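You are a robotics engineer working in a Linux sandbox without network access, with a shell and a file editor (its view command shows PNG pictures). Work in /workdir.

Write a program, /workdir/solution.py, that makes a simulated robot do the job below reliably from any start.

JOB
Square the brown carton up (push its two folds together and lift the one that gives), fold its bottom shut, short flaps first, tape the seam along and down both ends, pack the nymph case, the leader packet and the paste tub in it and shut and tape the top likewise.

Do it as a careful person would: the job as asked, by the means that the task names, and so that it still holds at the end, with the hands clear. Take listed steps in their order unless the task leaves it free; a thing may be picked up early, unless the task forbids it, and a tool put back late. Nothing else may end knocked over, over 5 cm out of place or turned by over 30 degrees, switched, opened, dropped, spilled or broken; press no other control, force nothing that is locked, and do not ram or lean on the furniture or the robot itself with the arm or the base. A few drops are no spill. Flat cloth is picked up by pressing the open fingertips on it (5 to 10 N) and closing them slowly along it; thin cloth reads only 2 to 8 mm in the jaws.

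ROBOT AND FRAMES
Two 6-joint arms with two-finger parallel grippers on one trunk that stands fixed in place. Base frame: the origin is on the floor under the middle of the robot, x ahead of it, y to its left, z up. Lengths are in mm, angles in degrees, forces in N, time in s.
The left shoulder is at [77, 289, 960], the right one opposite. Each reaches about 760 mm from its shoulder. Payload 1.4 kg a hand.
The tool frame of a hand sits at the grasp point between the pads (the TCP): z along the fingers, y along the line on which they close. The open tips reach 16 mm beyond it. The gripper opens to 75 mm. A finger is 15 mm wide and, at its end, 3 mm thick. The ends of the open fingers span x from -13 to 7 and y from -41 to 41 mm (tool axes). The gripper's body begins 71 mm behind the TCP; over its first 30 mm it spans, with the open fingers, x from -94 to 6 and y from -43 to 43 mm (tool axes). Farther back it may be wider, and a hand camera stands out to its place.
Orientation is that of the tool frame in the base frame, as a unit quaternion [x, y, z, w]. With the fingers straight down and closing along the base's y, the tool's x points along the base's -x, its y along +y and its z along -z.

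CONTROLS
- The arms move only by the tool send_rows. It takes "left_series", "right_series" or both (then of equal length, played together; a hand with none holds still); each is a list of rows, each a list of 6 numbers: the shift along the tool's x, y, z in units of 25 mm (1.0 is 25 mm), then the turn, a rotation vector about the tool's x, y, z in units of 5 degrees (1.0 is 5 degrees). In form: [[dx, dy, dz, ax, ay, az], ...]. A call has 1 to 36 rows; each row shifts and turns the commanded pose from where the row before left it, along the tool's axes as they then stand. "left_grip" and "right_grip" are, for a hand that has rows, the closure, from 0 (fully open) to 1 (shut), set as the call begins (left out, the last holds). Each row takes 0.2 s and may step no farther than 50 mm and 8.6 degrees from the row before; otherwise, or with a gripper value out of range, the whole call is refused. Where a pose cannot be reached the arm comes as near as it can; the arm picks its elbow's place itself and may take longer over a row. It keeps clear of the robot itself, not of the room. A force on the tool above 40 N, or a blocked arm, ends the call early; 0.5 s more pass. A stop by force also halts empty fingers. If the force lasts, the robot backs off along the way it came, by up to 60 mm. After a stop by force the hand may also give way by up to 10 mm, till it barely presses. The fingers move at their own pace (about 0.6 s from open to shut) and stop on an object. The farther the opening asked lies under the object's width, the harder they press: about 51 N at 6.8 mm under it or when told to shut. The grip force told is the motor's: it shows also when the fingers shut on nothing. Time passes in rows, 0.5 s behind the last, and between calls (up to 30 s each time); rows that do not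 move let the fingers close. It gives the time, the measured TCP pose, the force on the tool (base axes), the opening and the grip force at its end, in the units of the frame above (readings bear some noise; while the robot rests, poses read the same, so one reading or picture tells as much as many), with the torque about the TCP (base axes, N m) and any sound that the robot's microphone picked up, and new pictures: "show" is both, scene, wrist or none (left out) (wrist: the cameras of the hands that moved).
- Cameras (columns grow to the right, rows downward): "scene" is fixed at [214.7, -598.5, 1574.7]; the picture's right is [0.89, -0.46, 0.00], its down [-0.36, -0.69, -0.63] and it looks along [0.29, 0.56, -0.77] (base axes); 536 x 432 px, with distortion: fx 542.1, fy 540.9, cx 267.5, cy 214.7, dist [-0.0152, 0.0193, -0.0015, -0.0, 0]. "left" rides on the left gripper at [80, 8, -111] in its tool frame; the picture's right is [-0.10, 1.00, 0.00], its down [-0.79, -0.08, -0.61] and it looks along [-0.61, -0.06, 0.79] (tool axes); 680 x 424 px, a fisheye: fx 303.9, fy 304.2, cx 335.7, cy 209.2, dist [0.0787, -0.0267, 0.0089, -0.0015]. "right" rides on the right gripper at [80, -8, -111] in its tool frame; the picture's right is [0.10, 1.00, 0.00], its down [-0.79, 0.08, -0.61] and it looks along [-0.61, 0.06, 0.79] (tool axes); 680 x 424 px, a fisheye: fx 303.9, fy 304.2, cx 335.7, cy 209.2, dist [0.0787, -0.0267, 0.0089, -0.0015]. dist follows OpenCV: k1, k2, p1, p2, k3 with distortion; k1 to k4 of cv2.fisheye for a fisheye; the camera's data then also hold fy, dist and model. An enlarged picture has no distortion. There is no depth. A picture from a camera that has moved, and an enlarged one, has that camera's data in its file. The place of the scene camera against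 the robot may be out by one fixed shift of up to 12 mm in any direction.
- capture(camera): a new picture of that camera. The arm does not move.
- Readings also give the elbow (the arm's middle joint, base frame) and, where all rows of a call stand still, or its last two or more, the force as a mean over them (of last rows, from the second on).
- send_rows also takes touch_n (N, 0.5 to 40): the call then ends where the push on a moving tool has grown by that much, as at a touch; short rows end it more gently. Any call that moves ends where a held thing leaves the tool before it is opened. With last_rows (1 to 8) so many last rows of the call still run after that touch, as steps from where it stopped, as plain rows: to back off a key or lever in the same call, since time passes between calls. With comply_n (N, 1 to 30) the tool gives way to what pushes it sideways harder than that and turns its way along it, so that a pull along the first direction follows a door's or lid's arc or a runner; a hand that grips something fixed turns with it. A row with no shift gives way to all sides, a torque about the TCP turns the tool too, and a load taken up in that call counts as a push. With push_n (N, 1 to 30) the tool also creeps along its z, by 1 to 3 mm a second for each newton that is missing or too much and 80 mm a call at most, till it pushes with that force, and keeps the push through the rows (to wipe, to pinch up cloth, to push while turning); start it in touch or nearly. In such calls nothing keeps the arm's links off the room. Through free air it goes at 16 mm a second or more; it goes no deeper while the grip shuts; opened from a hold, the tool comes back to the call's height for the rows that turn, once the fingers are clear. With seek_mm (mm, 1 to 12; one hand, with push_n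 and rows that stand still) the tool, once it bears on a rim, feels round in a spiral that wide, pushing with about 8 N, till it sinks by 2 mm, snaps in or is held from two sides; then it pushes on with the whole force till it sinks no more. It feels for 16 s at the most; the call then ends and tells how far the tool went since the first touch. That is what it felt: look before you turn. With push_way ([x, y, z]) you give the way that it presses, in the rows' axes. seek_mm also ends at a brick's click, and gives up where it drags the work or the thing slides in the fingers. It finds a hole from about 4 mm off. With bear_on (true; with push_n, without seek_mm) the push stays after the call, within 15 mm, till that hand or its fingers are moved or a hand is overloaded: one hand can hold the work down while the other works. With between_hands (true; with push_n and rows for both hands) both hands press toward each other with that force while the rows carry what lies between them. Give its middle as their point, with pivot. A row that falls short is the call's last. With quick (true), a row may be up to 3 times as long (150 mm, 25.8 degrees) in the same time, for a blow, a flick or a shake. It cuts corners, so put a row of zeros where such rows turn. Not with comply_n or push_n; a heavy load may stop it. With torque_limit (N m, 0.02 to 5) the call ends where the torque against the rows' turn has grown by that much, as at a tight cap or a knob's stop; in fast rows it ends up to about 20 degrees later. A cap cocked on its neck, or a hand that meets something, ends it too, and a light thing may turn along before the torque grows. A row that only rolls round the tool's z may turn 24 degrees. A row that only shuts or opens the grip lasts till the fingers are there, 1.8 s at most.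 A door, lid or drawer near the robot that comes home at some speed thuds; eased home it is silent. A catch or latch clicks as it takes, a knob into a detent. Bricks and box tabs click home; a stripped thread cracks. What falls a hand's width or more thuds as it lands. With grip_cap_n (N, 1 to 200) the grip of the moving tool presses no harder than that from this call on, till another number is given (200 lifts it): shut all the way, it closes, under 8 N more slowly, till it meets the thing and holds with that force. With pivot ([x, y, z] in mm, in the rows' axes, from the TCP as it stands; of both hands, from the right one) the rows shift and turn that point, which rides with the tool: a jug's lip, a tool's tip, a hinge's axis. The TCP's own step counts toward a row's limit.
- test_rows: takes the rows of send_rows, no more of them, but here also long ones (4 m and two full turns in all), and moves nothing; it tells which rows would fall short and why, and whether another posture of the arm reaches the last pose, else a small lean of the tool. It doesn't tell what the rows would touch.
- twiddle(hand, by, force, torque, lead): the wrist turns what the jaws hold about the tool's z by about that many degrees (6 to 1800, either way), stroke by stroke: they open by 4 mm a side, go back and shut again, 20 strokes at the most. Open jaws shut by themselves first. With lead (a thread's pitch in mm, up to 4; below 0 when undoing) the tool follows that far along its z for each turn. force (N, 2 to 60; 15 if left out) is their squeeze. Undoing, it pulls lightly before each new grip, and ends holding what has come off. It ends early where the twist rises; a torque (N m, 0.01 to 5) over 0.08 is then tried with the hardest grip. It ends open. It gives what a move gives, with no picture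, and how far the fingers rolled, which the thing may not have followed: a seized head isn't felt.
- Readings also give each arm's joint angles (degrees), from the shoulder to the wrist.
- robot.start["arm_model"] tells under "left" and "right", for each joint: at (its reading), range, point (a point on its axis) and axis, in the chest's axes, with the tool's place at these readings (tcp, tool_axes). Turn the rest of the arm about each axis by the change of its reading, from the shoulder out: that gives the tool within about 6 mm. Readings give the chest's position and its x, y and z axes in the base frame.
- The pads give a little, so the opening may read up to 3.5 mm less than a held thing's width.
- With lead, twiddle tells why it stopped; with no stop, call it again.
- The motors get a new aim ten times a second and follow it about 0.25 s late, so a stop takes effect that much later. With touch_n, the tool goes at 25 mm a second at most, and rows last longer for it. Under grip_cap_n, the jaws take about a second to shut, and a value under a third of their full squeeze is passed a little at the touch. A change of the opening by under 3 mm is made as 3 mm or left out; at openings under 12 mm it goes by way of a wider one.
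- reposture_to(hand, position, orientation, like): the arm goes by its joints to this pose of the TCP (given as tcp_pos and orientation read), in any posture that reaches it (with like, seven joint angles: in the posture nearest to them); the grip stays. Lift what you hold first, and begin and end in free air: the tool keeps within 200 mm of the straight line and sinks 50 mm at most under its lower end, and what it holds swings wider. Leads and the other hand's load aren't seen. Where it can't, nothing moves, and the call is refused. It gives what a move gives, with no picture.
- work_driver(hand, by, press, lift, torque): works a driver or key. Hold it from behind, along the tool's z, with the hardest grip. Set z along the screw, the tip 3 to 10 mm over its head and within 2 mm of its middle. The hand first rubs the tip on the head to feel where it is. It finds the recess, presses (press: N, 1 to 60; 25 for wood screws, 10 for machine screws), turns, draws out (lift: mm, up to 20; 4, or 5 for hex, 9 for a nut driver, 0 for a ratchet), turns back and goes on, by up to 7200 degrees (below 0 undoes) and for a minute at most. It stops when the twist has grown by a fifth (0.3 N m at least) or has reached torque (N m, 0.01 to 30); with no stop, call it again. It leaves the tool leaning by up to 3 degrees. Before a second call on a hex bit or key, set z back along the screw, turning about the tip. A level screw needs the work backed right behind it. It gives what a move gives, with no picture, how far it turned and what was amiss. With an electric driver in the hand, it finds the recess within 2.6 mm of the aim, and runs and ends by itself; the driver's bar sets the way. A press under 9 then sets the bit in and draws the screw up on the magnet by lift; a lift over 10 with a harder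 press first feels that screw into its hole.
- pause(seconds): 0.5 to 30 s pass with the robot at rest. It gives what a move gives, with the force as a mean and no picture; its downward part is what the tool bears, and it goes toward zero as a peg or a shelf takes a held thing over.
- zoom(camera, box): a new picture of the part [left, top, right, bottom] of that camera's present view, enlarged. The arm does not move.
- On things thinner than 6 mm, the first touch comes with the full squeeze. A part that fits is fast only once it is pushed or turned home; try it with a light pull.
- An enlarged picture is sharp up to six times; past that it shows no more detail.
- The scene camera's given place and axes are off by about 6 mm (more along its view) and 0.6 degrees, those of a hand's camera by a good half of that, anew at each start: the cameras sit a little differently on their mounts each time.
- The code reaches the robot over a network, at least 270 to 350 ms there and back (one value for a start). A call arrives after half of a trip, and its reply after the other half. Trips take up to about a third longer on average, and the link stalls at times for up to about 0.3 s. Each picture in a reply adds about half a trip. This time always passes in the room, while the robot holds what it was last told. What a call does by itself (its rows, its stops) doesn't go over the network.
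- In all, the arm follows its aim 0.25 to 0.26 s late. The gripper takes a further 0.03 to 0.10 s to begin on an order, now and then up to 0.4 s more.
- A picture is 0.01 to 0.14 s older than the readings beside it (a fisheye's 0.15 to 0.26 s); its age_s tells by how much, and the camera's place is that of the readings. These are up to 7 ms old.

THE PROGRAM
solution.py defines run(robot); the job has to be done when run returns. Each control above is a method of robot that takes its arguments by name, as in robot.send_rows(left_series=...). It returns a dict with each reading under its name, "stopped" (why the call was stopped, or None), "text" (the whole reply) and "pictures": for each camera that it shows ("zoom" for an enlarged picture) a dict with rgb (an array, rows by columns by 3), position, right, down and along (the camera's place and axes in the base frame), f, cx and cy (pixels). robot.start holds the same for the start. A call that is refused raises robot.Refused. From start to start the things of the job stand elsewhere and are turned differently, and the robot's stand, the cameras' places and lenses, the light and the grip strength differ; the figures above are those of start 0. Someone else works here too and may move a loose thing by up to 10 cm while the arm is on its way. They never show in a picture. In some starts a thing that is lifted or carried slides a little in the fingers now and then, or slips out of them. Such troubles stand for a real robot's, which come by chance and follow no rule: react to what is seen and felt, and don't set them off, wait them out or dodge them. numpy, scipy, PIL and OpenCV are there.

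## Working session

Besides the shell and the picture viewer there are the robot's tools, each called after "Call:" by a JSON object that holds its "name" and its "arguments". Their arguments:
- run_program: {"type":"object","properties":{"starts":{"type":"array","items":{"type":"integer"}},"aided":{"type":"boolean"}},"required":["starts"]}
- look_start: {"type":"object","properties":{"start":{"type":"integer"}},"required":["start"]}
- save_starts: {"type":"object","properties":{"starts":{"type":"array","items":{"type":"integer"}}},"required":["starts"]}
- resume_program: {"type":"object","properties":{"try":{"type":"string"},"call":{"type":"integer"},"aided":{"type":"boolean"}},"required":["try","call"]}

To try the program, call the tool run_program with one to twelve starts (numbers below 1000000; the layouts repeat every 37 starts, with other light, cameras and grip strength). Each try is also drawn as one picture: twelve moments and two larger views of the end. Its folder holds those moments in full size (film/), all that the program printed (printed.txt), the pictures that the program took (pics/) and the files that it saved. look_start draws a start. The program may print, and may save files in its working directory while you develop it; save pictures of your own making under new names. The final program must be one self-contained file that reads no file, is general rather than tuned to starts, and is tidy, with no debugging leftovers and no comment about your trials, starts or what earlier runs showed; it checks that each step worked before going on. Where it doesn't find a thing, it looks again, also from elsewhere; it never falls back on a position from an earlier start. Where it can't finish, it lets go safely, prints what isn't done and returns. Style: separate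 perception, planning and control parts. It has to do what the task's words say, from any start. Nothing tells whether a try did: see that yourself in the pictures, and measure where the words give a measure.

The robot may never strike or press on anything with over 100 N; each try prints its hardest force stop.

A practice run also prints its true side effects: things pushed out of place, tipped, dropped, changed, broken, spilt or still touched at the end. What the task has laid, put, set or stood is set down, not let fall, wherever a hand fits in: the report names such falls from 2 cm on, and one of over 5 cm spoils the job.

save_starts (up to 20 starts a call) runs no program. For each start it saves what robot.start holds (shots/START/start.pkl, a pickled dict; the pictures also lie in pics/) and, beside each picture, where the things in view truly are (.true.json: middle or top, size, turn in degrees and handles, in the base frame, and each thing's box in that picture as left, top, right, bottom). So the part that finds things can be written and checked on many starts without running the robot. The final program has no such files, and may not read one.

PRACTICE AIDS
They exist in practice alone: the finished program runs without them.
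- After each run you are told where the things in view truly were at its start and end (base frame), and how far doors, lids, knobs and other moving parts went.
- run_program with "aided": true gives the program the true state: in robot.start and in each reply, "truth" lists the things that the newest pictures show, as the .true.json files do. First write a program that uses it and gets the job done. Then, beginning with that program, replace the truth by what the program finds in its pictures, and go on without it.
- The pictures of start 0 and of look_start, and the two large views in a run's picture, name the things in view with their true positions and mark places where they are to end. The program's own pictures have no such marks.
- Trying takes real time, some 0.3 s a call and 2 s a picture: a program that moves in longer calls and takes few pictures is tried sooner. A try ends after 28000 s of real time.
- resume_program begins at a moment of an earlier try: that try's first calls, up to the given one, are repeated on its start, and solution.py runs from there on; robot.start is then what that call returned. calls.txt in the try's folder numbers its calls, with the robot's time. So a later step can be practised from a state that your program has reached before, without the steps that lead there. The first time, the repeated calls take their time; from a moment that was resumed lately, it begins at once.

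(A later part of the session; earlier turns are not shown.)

Call:
{"name": "run_program", "arguments": {"starts": [214,217,221,186,196,204,202,203]}}

```text
start 214: the program ran to its end; ended at 1259 s after 555 calls; force stops 0; side effects: none; picture: runs/098_start214/film.png
truly, at the start (base frame, mm): nymph case middle [619.0, -238.0, 743.0], turned 62.0 degrees; brown carton inside top [420.0, 136.0, 803.0], turned -110.0 degrees; leader packet middle [348.0, -236.0, 744.0], turned 14.0 degrees; paste tub middle [327.0, -136.0, 746.0], turned 88.0 degrees; brown carton left bottom flap middle [395.0, 177.0, 738.0], turned to 0.0 degrees (shut 90.0, open 0.0); brown carton front bottom flap middle [381.0, 150.0, 732.0], turned to 0.0 degrees (shut 90.0, open 0.0); brown carton left wall middle [468.0, 151.0, 738.0], turned to 2.0 degrees (shut 90.0, open 0.0); brown carton back bottom flap middle [334.0, 18.0, 741.0], turned to 0.0 degrees (shut 90.0, open 0.0); brown carton back wall middle [410.0, -9.0, 741.0], turned to 178.0 degrees (shut 90.0, open 0.0); brown carton left top flap middle [540.0, 125.0, 738.0], turned to 0.0 degrees (shut 90.0, open 0.0); brown carton right bottom flap middle [327.0, -11.0, 734.0], turned to -0.0 degrees (shut 90.0, open 0.0); brown carton front top flap middle [534.0, 95.0, 732.0], turned to 0.0 degrees (shut 90.0, open 0.0); brown carton right wall middle [400.0, -38.0, 734.0], turned to 2.0 degrees (shut 90.0, open 0.0); brown carton back top flap middle [487.0, -37.0, 741.0], turned to 0.0 degrees (shut 90.0, open 0.0); scrap tray middle [460.0, -405.0, 741.0], turned -87.0 degrees; spool nut middle [460.0, -605.0, 775.0], turned -90.0 degrees
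truly, at the end (base frame, mm): brown carton middle [346.0, 95.0, 777.0], turned 32.0 degrees; scrap tray middle [460.0, -405.0, 741.0], turned -87.0 degrees; spool nut middle [460.0, -605.0, 775.0], turned -90.0 degrees; brown carton front top flap middle [364.0, 65.0, 823.0], turned to 90.6 degrees (shut 90.0, open 0.0); reel spool middle [460.0, -605.0, 759.0], turned -130.0 degrees; red tape gun middle [557.0, 389.0, 759.0], turned -9.0 degrees; reel frame middle [466.0, -605.0, 754.0], turned -90.0 degrees; brown carton right top flap middle [443.0, 69.0, 816.0], turned to 95.1 degrees (shut 90.0, open 0.0); brown carton right wall middle [473.0, 89.0, 777.0], turned to 87.4 degrees (shut 90.0, open 0.0); brown carton left top flap middle [328.0, 2.0, 812.0], turned to 101.8 degrees (shut 90.0, open 0.0); brown carton left wall middle [300.0, -18.0, 777.0], turned to 87.4 degrees (shut 90.0, open 0.0); brown carton front bottom flap middle [364.0, 65.0, 732.0], turned to 90.0 degrees (shut 90.0, open 0.0)
truly, parts that move: brown carton left bottom flap turns from 90 (shut) to 0 (open) degrees: 0 at the start, 0 to 148.7 on the way, 89.7 at the end; brown carton front bottom flap turns from 90 (shut) to 0 (open) degrees: 0 at the start, -7.7 to 90.4 on the way, 90 at the end; brown carton left wall turns from 90 (shut) to 0 (open) degrees: 2 at the start, 2 to 135 on the way, 87.4 at the end; brown carton back bottom flap turns from 90 (shut) to 0 (open) degrees: 0 at the start, -17.4 to 90.4 on the way, 90 at the end; brown carton back wall turns from 90 (shut) to 0 (open) degrees: 178 at the start, 45 to 178 on the way, 92.6 at the end; brown carton left top flap turns from 90 (shut) to 0 (open) degrees: 0 at the start, 0 to 167.5 on the way, 101.8 at the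 end; brown carton right bottom flap turns from 90 (shut) to 0 (open) degrees: -0 at the start, -0 to 166.5 on the way, 98 at the end; brown carton front top flap turns from 90 (shut) to 0 (open) degrees: 0 at the start, -12 to 90.7 on the way, 90.6 at the end
The carton is packed, shut and taped at both ends.

start 217: the program ran to its end; ended at 1319 s after 558 calls; force stops 0; side effects: none; picture: runs/098_start217/film.png
truly, at the start (base frame, mm): nymph case middle [661.0, -189.0, 743.0], turned -12.0 degrees; brown carton inside top [388.0, 268.0, 803.0], turned -105.0 degrees; leader packet middle [516.0, -173.0, 744.0], turned -162.0 degrees; paste tub middle [396.0, -75.0, 746.0], turned -129.0 degrees; spool nut middle [460.0, -505.0, 775.0], turned -90.0 degrees; brown carton left bottom flap middle [359.0, 307.0, 738.0], turned to 0.0 degrees (shut 90.0, open 0.0); reel spool middle [460.0, -505.0, 759.0], turned -130.0 degrees; brown carton front bottom flap middle [348.0, 279.0, 732.0], turned to 0.0 degrees (shut 90.0, open 0.0); brown carton left wall middle [434.0, 286.0, 738.0], turned to 2.0 degrees (shut 90.0, open 0.0); reel frame middle [466.0, -505.0, 754.0], turned -90.0 degrees; brown carton left top flap middle [509.0, 266.0, 738.0], turned to 0.0 degrees (shut 90.0, open 0.0); brown carton back bottom flap middle [311.0, 144.0, 741.0], turned to 0.0 degrees (shut 90.0, open 0.0); brown carton front top flap middle [505.0, 236.0, 732.0], turned to 0.0 degrees (shut 90.0, open 0.0); scrap tray middle [460.0, -305.0, 741.0], turned -87.0 degrees; brown carton back wall middle [389.0, 122.0, 741.0], turned to 178.0 degrees (shut 90.0, open 0.0); brown carton right bottom flap middle [307.0, 114.0, 734.0], turned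 to -0.0 degrees (shut 90.0, open 0.0)
truly, at the end (base frame, mm): brown carton middle [314.0, 99.0, 777.0], turned 37.0 degrees; brown carton inside top [357.0, 42.0, 738.0], turned 37.0 degrees; spool nut middle [460.0, -505.0, 775.0], turned -90.0 degrees; reel spool middle [460.0, -505.0, 759.0], turned -130.0 degrees; scrap tray middle [460.0, -305.0, 741.0], turned -87.0 degrees; reel frame middle [466.0, -505.0, 754.0], turned -90.0 degrees; red tape gun middle [487.0, 461.0, 759.0], turned -1.0 degrees; brown carton front top flap middle [335.0, 71.0, 823.0], turned to 90.7 degrees (shut 90.0, open 0.0); brown carton right top flap middle [413.0, 82.0, 815.0], turned to 97.0 degrees (shut 90.0, open 0.0); brown carton right wall middle [441.0, 105.0, 777.0], turned to 87.6 degrees (shut 90.0, open 0.0); brown carton back top flap middle [383.0, 16.0, 823.0], turned to 90.6 degrees (shut 90.0, open 0.0); brown carton front bottom flap middle [335.0, 71.0, 732.0], turned to 90.0 degrees (shut 90.0, open 0.0); brown carton left top flap middle [305.0, 4.0, 811.0], turned to 102.8 degrees (shut 90.0, open 0.0); brown carton left wall middle [278.0, -18.0, 777.0], turned to 87.6 degrees (shut 90.0, open 0.0)
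truly, parts that move: brown carton left bottom flap turns from 90 (shut) to 0 (open) degrees: 0 at the start, 0 to 163.6 on the way, 89.7 at the end; brown carton front bottom flap turns from 90 (shut) to 0 (open) degrees: 0 at the start, -4.2 to 90.7 on the way, 90 at the end; brown carton left wall turns from 90 (shut) to 0 (open) degrees: 2 at the start, 2 to 135 on the way, 87.6 at the end; brown carton left top flap turns from 90 (shut) to 0 (open) degrees: 0 at the start, 0 to 169.1 on the way, 102.8 at the end; brown carton back bottom flap turns from 90 (shut) to 0 (open) degrees: 0 at the start, -16.8 to 90.4 on the way, 90 at the end; brown carton front top flap turns from 90 (shut) to 0 (open) degrees: 0 at the start, -11.6 to 90.8 on the way, 90.7 at the end; brown carton back wall turns from 90 (shut) to 0 (open) degrees: 178 at the start, 45 to 178 on the way, 92.4 at the end; brown carton right bottom flap turns from 90 (shut) to 0 (open) degrees: -0 at the start, -0 to 159.8 on the way, 94 at the end
The carton is packed, shut and taped at both ends.

start 221: the program ran to its end; ended at 1314 s after 569 calls; force stops 0; side effects: none; picture: runs/098_start221/film.png
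truly, at the start (base frame, mm): brown carton middle [480.0, 253.0, 732.0], turned -85.0 degrees; nymph case middle [711.0, -206.0, 743.0], turned -44.0 degrees; brown carton inside top [440.0, 249.0, 803.0], turned -85.0 degrees; leader packet middle [480.0, -164.0, 744.0], turned 118.0 degrees; paste tub middle [412.0, -42.0, 746.0], turned -14.0 degrees; spool nut middle [560.0, -505.0, 775.0], turned -90.0 degrees; reel spool middle [560.0, -505.0, 759.0], turned -130.0 degrees; brown carton left bottom flap middle [400.0, 276.0, 738.0], turned to 0.0 degrees (shut 90.0, open 0.0); brown carton front bottom flap middle [399.0, 246.0, 732.0], turned to 0.0 degrees (shut 90.0, open 0.0); reel frame middle [566.0, -505.0, 754.0], turned -90.0 degrees; brown carton back bottom flap middle [410.0, 106.0, 741.0], turned to 0.0 degrees (shut 90.0, open 0.0); brown carton left wall middle [477.0, 283.0, 738.0], turned to 2.0 degrees (shut 90.0, open 0.0); brown carton right bottom flap middle [417.0, 77.0, 734.0], turned to -0.0 degrees (shut 90.0, open 0.0); scrap tray middle [560.0, -305.0, 741.0], turned -87.0 degrees; brown carton back wall middle [491.0, 113.0, 741.0], turned to 178.0 degrees (shut 90.0, open 0.0); brown carton right wall middle [494.0, 83.0, 734.0], turned to 2.0 degrees (shut 90.0, open 0.0)
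truly, at the end (base frame, mm): brown carton middle [417.0, 80.0, 777.0], turned 31.0 degrees; brown carton inside top [453.0, 19.0, 738.0], turned 31.0 degrees; leader packet middle [439.0, -23.0, 765.0], turned -57.0 degrees; scrap tray middle [560.0, -305.0, 741.0], turned -87.0 degrees; reel spool middle [560.0, -505.0, 759.0], turned -130.0 degrees; brown carton front top flap middle [435.0, 50.0, 822.0], turned to 91.6 degrees (shut 90.0, open 0.0); reel frame middle [566.0, -505.0, 754.0], turned -90.0 degrees; red tape gun middle [574.0, 497.0, 759.0], turned 1.0 degrees; brown carton left wall middle [368.0, -32.0, 777.0], turned to 87.4 degrees (shut 90.0, open 0.0); brown carton left top flap middle [389.0, -19.0, 793.0], turned to 136.2 degrees (shut 90.0, open 0.0)
truly, parts that move: brown carton left bottom flap turns from 90 (shut) to 0 (open) degrees: 0 at the start, 0 to 160.9 on the way, 89.7 at the end; brown carton front bottom flap turns from 90 (shut) to 0 (open) degrees: 0 at the start, -7.4 to 90.6 on the way, 90 at the end; brown carton back bottom flap turns from 90 (shut) to 0 (open) degrees: 0 at the start, -20.3 to 90.4 on the way, 90 at the end; brown carton left wall turns from 90 (shut) to 0 (open) degrees: 2 at the start, 2 to 135 on the way, 87.4 at the end; brown carton right bottom flap turns from 90 (shut) to 0 (open) degrees: -0 at the start, -0 to 162 on the way, 95.3 at the end; brown carton back wall turns from 90 (shut) to 0 (open) degrees: 178 at the start, 45 to 178 on the way, 92.6 at the end; brown carton right wall turns from 90 (shut) to 0 (open) degrees: 2 at the start, 2 to 135 on the way, 87.4 at the end; brown carton left top flap turns from 90 (shut) to 0 (open) degrees: 0 at the start, 0 to 172 on the way, 136.2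 at the end
The carton is packed, shut and taped at both ends.

start 186: the program ran to its end; ended at 1270 s after 575 calls; force stops 0; side effects: none; picture: runs/098_start186/film.png
truly, at the start (base frame, mm): nymph case middle [491.0, -242.0, 743.0], turned -171.0 degrees; brown carton inside top [462.0, 210.0, 803.0], turned -94.0 degrees; leader packet middle [419.0, -133.0, 744.0], turned -95.0 degrees; paste tub middle [541.0, -152.0, 746.0], turned 124.0 degrees; spool nut middle [510.0, -555.0, 775.0], turned -90.0 degrees; brown carton front bottom flap middle [421.0, 213.0, 732.0], turned to 0.0 degrees (shut 90.0, open 0.0); brown carton left bottom flap middle [426.0, 243.0, 738.0], turned to 0.0 degrees (shut 90.0, open 0.0); reel spool middle [510.0, -555.0, 759.0], turned -130.0 degrees; brown carton back bottom flap middle [412.0, 73.0, 741.0], turned to 0.0 degrees (shut 90.0, open 0.0); reel frame middle [516.0, -555.0, 754.0], turned -90.0 degrees; brown carton left wall middle [504.0, 238.0, 738.0], turned to 2.0 degrees (shut 90.0, open 0.0); brown carton right bottom flap middle [414.0, 43.0, 734.0], turned to -0.0 degrees (shut 90.0, open 0.0); scrap tray middle [510.0, -355.0, 741.0], turned -87.0 degrees; brown carton back wall middle [493.0, 68.0, 741.0], turned to 178.0 degrees (shut 90.0, open 0.0); brown carton right wall middle [491.0, 38.0, 734.0], turned to 2.0 degrees (shut 90.0, open 0.0); brown carton left top flap middle [581.0, 233.0, 738.0], turned to 0.0 degrees (shut 90.0, open 0.0)
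truly, at the end (base frame, mm): brown carton middle [369.0, 90.0, 846.0], turned -140.0 degrees; nymph case middle [491.0, -242.0, 743.0], turned -171.0 degrees; brown carton inside top [416.0, 35.0, 886.0], turned -140.0 degrees; leader packet middle [378.0, -554.0, 744.0], turned 140.0 degrees; paste tub middle [541.0, -152.0, 746.0], turned 124.0 degrees; brown carton front bottom flap middle [392.0, 63.0, 892.0], turned to 90.5 degrees (shut 90.0, open 0.0); red tape gun middle [517.0, 430.0, 759.0], turned -4.0 degrees; brown carton left bottom flap middle [463.0, 77.0, 882.0], turned to 100.2 degrees (shut 90.0, open 0.0); scrap tray middle [510.0, -355.0, 741.0], turned -87.0 degrees; brown carton left wall middle [491.0, 99.0, 846.0], turned to 87.3 degrees (shut 90.0, open 0.0); spool nut middle [510.0, -555.0, 775.0], turned -90.0 degrees; brown carton front top flap middle [369.0, 90.0, 765.0], turned to 0.3 degrees (shut 90.0, open 0.0); brown carton right wall middle [335.0, -33.0, 846.0], turned to 87.3 degrees (shut 90.0, open 0.0); reel spool middle [510.0, -555.0, 759.0], turned -130.0 degrees; brown carton right bottom flap middle [364.0, -11.0, 887.0], turned to 91.4 degrees (shut 90.0, open 0.0); reel frame middle [516.0, -555.0, 754.0], turned -90.0 degrees
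truly, parts that move: brown carton front bottom flap turns from 90 (shut) to 0 (open) degrees: 0 at the start, -3.7 to 90.6 on the way, 90.5 at the end; brown carton left bottom flap turns from 90 (shut) to 0 (open) degrees: 0 at the start, 0 to 166.2 on the way, 100.2 at the end; brown carton back bottom flap turns from 90 (shut) to 0 (open) degrees: 0 at the start, -17.3 to 90.4 on the way, 90.4 at the end; brown carton left wall turns from 90 (shut) to 0 (open) degrees: 2 at the start, 2 to 135 on the way, 87.3 at the end; brown carton right bottom flap turns from 90 (shut) to 0 (open) degrees: -0 at the start, -0 to 149.7 on the way, 91.4 at the end; brown carton back wall turns from 90 (shut) to 0 (open) degrees: 178 at the start, 45 to 178 on the way, 92.7 at the end; brown carton right wall turns from 90 (shut) to 0 (open) degrees: 2 at the start, 2 to 135 on the way, 87.3 at the end; brown carton left top flap turns from 90 (shut) to 0 (open) degrees: 0 at the start, 0 to 2.2 on the way, 0.7 at the end
Could not shut and tape the bottom: the tape does not hold the seam
Not done: shut and tape the bottom, turn the carton over, pack the items, shut and tape the top.

start 196: the program ran to its end; ended at 1322 s after 594 calls; force stops 0; side effects: none; picture: runs/098_start196/film.png
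truly, at the start (base frame, mm): brown carton middle [390.0, 297.0, 732.0], turned -80.0 degrees; nymph case middle [524.0, 7.0, 743.0], turned 94.0 degrees; brown carton inside top [351.0, 291.0, 803.0], turned -80.0 degrees; leader packet middle [388.0, -159.0, 744.0], turned 59.0 degrees; paste tub middle [369.0, -15.0, 746.0], turned 108.0 degrees; brown carton left bottom flap middle [309.0, 314.0, 738.0], turned to 0.0 degrees (shut 90.0, open 0.0); brown carton front bottom flap middle [310.0, 283.0, 732.0], turned to 0.0 degrees (shut 90.0, open 0.0); brown carton left wall middle [385.0, 327.0, 738.0], turned to 2.0 degrees (shut 90.0, open 0.0); brown carton right bottom flap middle [344.0, 117.0, 734.0], turned to -0.0 degrees (shut 90.0, open 0.0); brown carton back bottom flap middle [334.0, 146.0, 741.0], turned to 0.0 degrees (shut 90.0, open 0.0); brown carton back wall middle [415.0, 160.0, 741.0], turned to 178.0 degrees (shut 90.0, open 0.0); brown carton left top flap middle [461.0, 340.0, 738.0], turned to 0.0 degrees (shut 90.0, open 0.0); brown carton front top flap middle [470.0, 311.0, 732.0], turned to 0.0 degrees (shut 90.0, open 0.0); brown carton back top flap middle [495.0, 174.0, 741.0], turned to 0.0 degrees (shut 90.0, open 0.0); scrap tray middle [510.0, -255.0, 741.0], turned -87.0 degrees; red tape gun middle [499.0, 553.0, 759.0], turned -3.0 degrees
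truly, at the end (base frame, mm): brown carton middle [371.0, 90.0, 777.0], turned 31.0 degrees; spool nut middle [510.0, -455.0, 775.0], turned -90.0 degrees; reel spool middle [510.0, -455.0, 759.0], turned -130.0 degrees; reel frame middle [516.0, -455.0, 754.0], turned -90.0 degrees; scrap tray middle [510.0, -255.0, 741.0], turned -87.0 degrees; brown carton front top flap middle [390.0, 60.0, 823.0], turned to 90.6 degrees (shut 90.0, open 0.0); red tape gun middle [499.0, 550.0, 759.0], turned -5.0 degrees; brown carton left wall middle [324.0, -22.0, 777.0], turned to 87.2 degrees (shut 90.0, open 0.0); brown carton left top flap middle [353.0, -3.0, 813.0], turned to 100.7 degrees (shut 90.0, open 0.0); brown carton right top flap middle [469.0, 63.0, 814.0], turned to 97.7 degrees (shut 90.0, open 0.0); brown carton back wall middle [451.0, -29.0, 777.0], turned to 92.8 degrees (shut 90.0, open 0.0); brown carton back top flap middle [432.0, 1.0, 823.0], turned to 90.2 degrees (shut 90.0, open 0.0); brown carton right wall middle [498.0, 83.0, 777.0], turned to 87.2 degrees (shut 90.0, open 0.0); brown carton front bottom flap middle [390.0, 60.0, 732.0], turned to 90.1 degrees (shut 90.0, open 0.0)
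truly, parts that move: brown carton left bottom flap turns from 90 (shut) to 0 (open) degrees: 0 at the start, 0 to 164.5 on the way, 96.7 at the end; brown carton front bottom flap turns from 90 (shut) to 0 (open) degrees: 0 at the start, -2.9 to 90.6 on the way, 90.1 at the end; brown carton left wall turns from 90 (shut) to 0 (open) degrees: 2 at the start, 2 to 135 on the way, 87.2 at the end; brown carton right bottom flap turns from 90 (shut) to 0 (open) degrees: -0 at the start, -0 to 159.9 on the way, 94.1 at the end; brown carton back bottom flap turns from 90 (shut) to 0 (open) degrees: 0 at the start, -16.8 to 90.1 on the way, 90.1 at the end; brown carton back wall turns from 90 (shut) to 0 (open) degrees: 178 at the start, 45 to 178 on the way, 92.8 at the end; brown carton left top flap turns from 90 (shut) to 0 (open) degrees: 0 at the start, 0 to 165.9 on the way, 100.7 at the end; brown carton front top flap turns from 90 (shut) to 0 (open) degrees: 0 at the start, -12.2 to 90.6 on the way, 90.6 at the end
The carton is packed, shut and taped at both ends.

start 204: the program ran to its end; ended at 1259 s after 529 calls; force stops 0; side effects: none; picture: runs/098_start204/film.png
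truly, at the start (base frame, mm): nymph case middle [444.0, -172.0, 743.0], turned -100.0 degrees; brown carton inside top [495.0, 130.0, 803.0], turned -90.0 degrees; leader packet middle [559.0, -257.0, 744.0], turned 84.0 degrees; paste tub middle [560.0, -153.0, 746.0], turned 114.0 degrees; spool nut middle [560.0, -605.0, 775.0], turned -90.0 degrees; reel spool middle [560.0, -605.0, 759.0], turned -130.0 degrees; brown carton left bottom flap middle [458.0, 160.0, 738.0], turned to 0.0 degrees (shut 90.0, open 0.0); brown carton front bottom flap middle [454.0, 130.0, 732.0], turned to 0.0 degrees (shut 90.0, open 0.0); reel frame middle [566.0, -605.0, 754.0], turned -90.0 degrees; scrap tray middle [560.0, -405.0, 741.0], turned -87.0 degrees; brown carton back bottom flap middle [454.0, -10.0, 741.0], turned to 0.0 degrees (shut 90.0, open 0.0); brown carton left wall middle [535.0, 160.0, 738.0], turned to 2.0 degrees (shut 90.0, open 0.0); brown carton back wall middle [535.0, -10.0, 741.0], turned to 178.0 degrees (shut 90.0, open 0.0); brown carton right wall middle [535.0, -40.0, 734.0], turned to 2.0 degrees (shut 90.0, open 0.0); brown carton left top flap middle [612.0, 160.0, 738.0], turned to 0.0 degrees (shut 90.0, open 0.0); brown carton front top flap middle [616.0, 130.0, 732.0], turned to 0.0 degrees (shut 90.0, open 0.0)
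truly, at the end (base frame, mm): brown carton middle [409.0, 79.0, 777.0], turned 27.0 degrees; red tape gun middle [551.0, 361.0, 759.0], turned -2.0 degrees; scrap tray middle [560.0, -405.0, 741.0], turned -87.0 degrees; brown carton front top flap middle [425.0, 48.0, 823.0], turned to 90.6 degrees (shut 90.0, open 0.0); brown carton left wall middle [355.0, -30.0, 777.0], turned to 87.2 degrees (shut 90.0, open 0.0); spool nut middle [560.0, -605.0, 775.0], turned -90.0 degrees; brown carton left top flap middle [385.0, -12.0, 812.0], turned to 101.5 degrees (shut 90.0, open 0.0)
truly, parts that move: brown carton left bottom flap turns from 90 (shut) to 0 (open) degrees: 0 at the start, 0 to 165.6 on the way, 89.7 at the end; brown carton front bottom flap turns from 90 (shut) to 0 (open) degrees: 0 at the start, -7.1 to 90.6 on the way, 90 at the end; brown carton back bottom flap turns from 90 (shut) to 0 (open) degrees: 0 at the start, -16 to 90.4 on the way, 90 at the end; brown carton left wall turns from 90 (shut) to 0 (open) degrees: 2 at the start, 2 to 135 on the way, 87.2 at the end; brown carton back wall turns from 90 (shut) to 0 (open) degrees: 178 at the start, 45 to 178 on the way, 92.8 at the end; brown carton right wall turns from 90 (shut) to 0 (open) degrees: 2 at the start, 2 to 135 on the way, 87.2 at the end; brown carton left top flap turns from 90 (shut) to 0 (open) degrees: 0 at the start, 0 to 167.4 on the way, 101.5 at the end; brown carton front top flap turns from 90 (shut) to 0 (open) degrees: 0 at the start, -11.4 to 90.7 on the way, 90.6 at the end
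The carton is packed, shut and taped at both ends.

start 202: the program ran to its end; ended at 1396 s after 615 calls; force stops 0; side effects: none; picture: runs/098_start202/film.png
truly, at the start (base frame, mm): brown carton middle [389.0, 40.0, 732.0], turned 87.0 degrees; nymph case middle [508.0, -248.0, 743.0], turned -73.0 degrees; brown carton inside top [428.0, 38.0, 803.0], turned 87.0 degrees; leader packet middle [371.0, -201.0, 744.0], turned 71.0 degrees; paste tub middle [310.0, -293.0, 746.0], turned -174.0 degrees; brown carton left top flap middle [310.0, 14.0, 738.0], turned to 0.0 degrees (shut 90.0, open 0.0); brown carton front top flap middle [308.0, 44.0, 732.0], turned to 0.0 degrees (shut 90.0, open 0.0); brown carton left wall middle [387.0, 10.0, 738.0], turned to 2.0 degrees (shut 90.0, open 0.0); brown carton back top flap middle [315.0, 184.0, 741.0], turned to 0.0 degrees (shut 90.0, open 0.0); brown carton back wall middle [396.0, 180.0, 741.0], turned to 178.0 degrees (shut 90.0, open 0.0); brown carton right top flap middle [320.0, 214.0, 734.0], turned to -0.0 degrees (shut 90.0, open 0.0); brown carton left bottom flap middle [465.0, 6.0, 738.0], turned to 0.0 degrees (shut 90.0, open 0.0); brown carton front bottom flap middle [470.0, 36.0, 732.0], turned to 0.0 degrees (shut 90.0, open 0.0); brown carton right wall middle [398.0, 210.0, 734.0], turned to 2.0 degrees (shut 90.0, open 0.0); brown carton back bottom flap middle [477.0, 175.0, 741.0], turned to 0.0 degrees (shut 90.0, open 0.0); scrap tray middle [460.0, -405.0, 741.0], turned -87.0 degrees
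truly, at the end (base frame, mm): brown carton middle [311.0, 101.0, 777.0], turned 40.0 degrees; scrap tray middle [460.0, -405.0, 741.0], turned -87.0 degrees; red tape gun middle [498.0, 360.0, 759.0], turned -1.0 degrees; brown carton front top flap middle [333.0, 74.0, 823.0], turned to 90.7 degrees (shut 90.0, open 0.0); spool nut middle [460.0, -605.0, 775.0], turned -90.0 degrees; brown carton right top flap middle [410.0, 89.0, 816.0], turned to 95.6 degrees (shut 90.0, open 0.0); reel spool middle [460.0, -605.0, 759.0], turned -130.0 degrees; brown carton right wall middle [437.0, 113.0, 777.0], turned to 87.7 degrees (shut 90.0, open 0.0); reel frame middle [466.0, -605.0, 754.0], turned -90.0 degrees; brown carton back top flap middle [384.0, 22.0, 823.0], turned to 90.5 degrees (shut 90.0, open 0.0); brown carton front bottom flap middle [333.0, 74.0, 732.0], turned to 90.0 degrees (shut 90.0, open 0.0); brown carton left top flap middle [306.0, 6.0, 811.0], turned to 103.4 degrees (shut 90.0, open 0.0); brown carton left wall middle [281.0, -18.0, 777.0], turned to 87.7 degrees (shut 90.0, open 0.0)
truly, parts that move: brown carton left top flap turns from 90 (shut) to 0 (open) degrees: 0 at the start, -0.8 to 170.1 on the way, 103.4 at the end; brown carton front top flap turns from 90 (shut) to 0 (open) degrees: 0 at the start, -11.2 to 90.8 on the way, 90.7 at the end; brown carton left wall turns from 90 (shut) to 0 (open) degrees: 2 at the start, 2 to 135 on the way, 87.7 at the end; brown carton back top flap turns from 90 (shut) to 0 (open) degrees: 0 at the start, -11.7 to 90.6 on the way, 90.5 at the end; brown carton back wall turns from 90 (shut) to 0 (open) degrees: 178 at the start, 45 to 178 on the way, 92.3 at the end; brown carton right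 top flap turns from 90 (shut) to 0 (open) degrees: -0 at the start, -0.9 to 157.9 on the way, 95.6 at the end; brown carton left bottom flap turns from 90 (shut) to 0 (open) degrees: 0 at the start, 0 to 159.9 on the way, 89.7 at the end; brown carton front bottom flap turns from 90 (shut) to 0 (open) degrees: 0 at the start, -3.6 to 90.6 on the way, 90 at the end
The carton is packed, shut and taped at both ends.

start 203: the program ran to its end; ended at 1235 s after 542 calls; force stops 0; side effects: none; picture: runs/098_start203/film.png
truly, at the start (base frame, mm): brown carton middle [380.0, 105.0, 732.0], turned -86.0 degrees; nymph case middle [532.0, -246.0, 743.0], turned -132.0 degrees; brown carton inside top [340.0, 103.0, 803.0], turned -86.0 degrees; leader packet middle [309.0, -317.0, 744.0], turned -77.0 degrees; paste tub middle [360.0, -214.0, 746.0], turned 132.0 degrees; brown carton right bottom flap middle [314.0, -69.0, 734.0], turned to -0.0 degrees (shut 90.0, open 0.0); brown carton back bottom flap middle [308.0, -40.0, 741.0], turned to 0.0 degrees (shut 90.0, open 0.0); brown carton back wall middle [389.0, -34.0, 741.0], turned to 178.0 degrees (shut 90.0, open 0.0); brown carton left bottom flap middle [300.0, 130.0, 738.0], turned to 0.0 degrees (shut 90.0, open 0.0); brown carton front bottom flap middle [298.0, 100.0, 732.0], turned to 0.0 degrees (shut 90.0, open 0.0); brown carton back top flap middle [470.0, -29.0, 741.0], turned to 0.0 degrees (shut 90.0, open 0.0); brown carton left wall middle [378.0, 135.0, 738.0], turned to 2.0 degrees (shut 90.0, open 0.0); brown carton left top flap middle [455.0, 140.0, 738.0], turned to 0.0 degrees (shut 90.0, open 0.0); brown carton front top flap middle [461.0, 111.0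, 732.0], turned to 0.0 degrees (shut 90.0, open 0.0); scrap tray middle [460.0, -455.0, 741.0], turned -87.0 degrees; carton leaflet middle [699.0, 10.0, 863.0], turned -90.0 degrees
truly, at the end (base frame, mm): brown carton middle [352.0, 93.0, 777.0], turned 35.0 degrees; scrap tray middle [460.0, -455.0, 741.0], turned -87.0 degrees; brown carton front top flap middle [373.0, 63.0, 823.0], turned to 90.6 degrees (shut 90.0, open 0.0); red tape gun middle [544.0, 326.0, 759.0], turned 1.0 degrees; spool nut middle [460.0, -655.0, 775.0], turned -90.0 degrees; brown carton right top flap middle [451.0, 72.0, 815.0], turned to 97.0 degrees (shut 90.0, open 0.0); reel spool middle [460.0, -655.0, 759.0], turned -130.0 degrees; brown carton right wall middle [480.0, 93.0, 777.0], turned to 87.2 degrees (shut 90.0, open 0.0); reel frame middle [466.0, -655.0, 754.0], turned -90.0 degrees; brown carton left wall middle [312.0, -23.0, 777.0], turned to 87.2 degrees (shut 90.0, open 0.0); brown carton left top flap middle [340.0, -1.0, 812.0], turned to 101.1 degrees (shut 90.0, open 0.0); brown carton front bottom flap middle [373.0, 63.0, 732.0], turned to 90.0 degrees (shut 90.0, open 0.0)
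truly, parts that move: brown carton right bottom flap turns from 90 (shut) to 0 (open) degrees: -0 at the start, -0 to 161.8 on the way, 95 at the end; brown carton back bottom flap turns from 90 (shut) to 0 (open) degrees: 0 at the start, -15.6 to 90.4 on the way, 90 at the end; brown carton back wall turns from 90 (shut) to 0 (open) degrees: 178 at the start, 45 to 178 on the way, 92.8 at the end; brown carton left bottom flap turns from 90 (shut) to 0 (open) degrees: 0 at the start, 0 to 154.5 on the way, 90.6 at the end; brown carton front bottom flap turns from 90 (shut) to 0 (open) degrees: 0 at the start, -3.5 to 90.5 on the way, 90 at the end; brown carton back top flap turns from 90 (shut) to 0 (open) degrees: 0 at the start, -13.6 to 90.6 on the way, 90.5 at the end; brown carton left wall turns from 90 (shut) to 0 (open) degrees: 2 at the start, 2 to 135 on the way, 87.2 at the end; brown carton left top flap turns from 90 (shut) to 0 (open) degrees: 0 at the start, 0 to 166.5 on the way, 101.1 at the end
The carton is packed, shut and taped at both ends.
```

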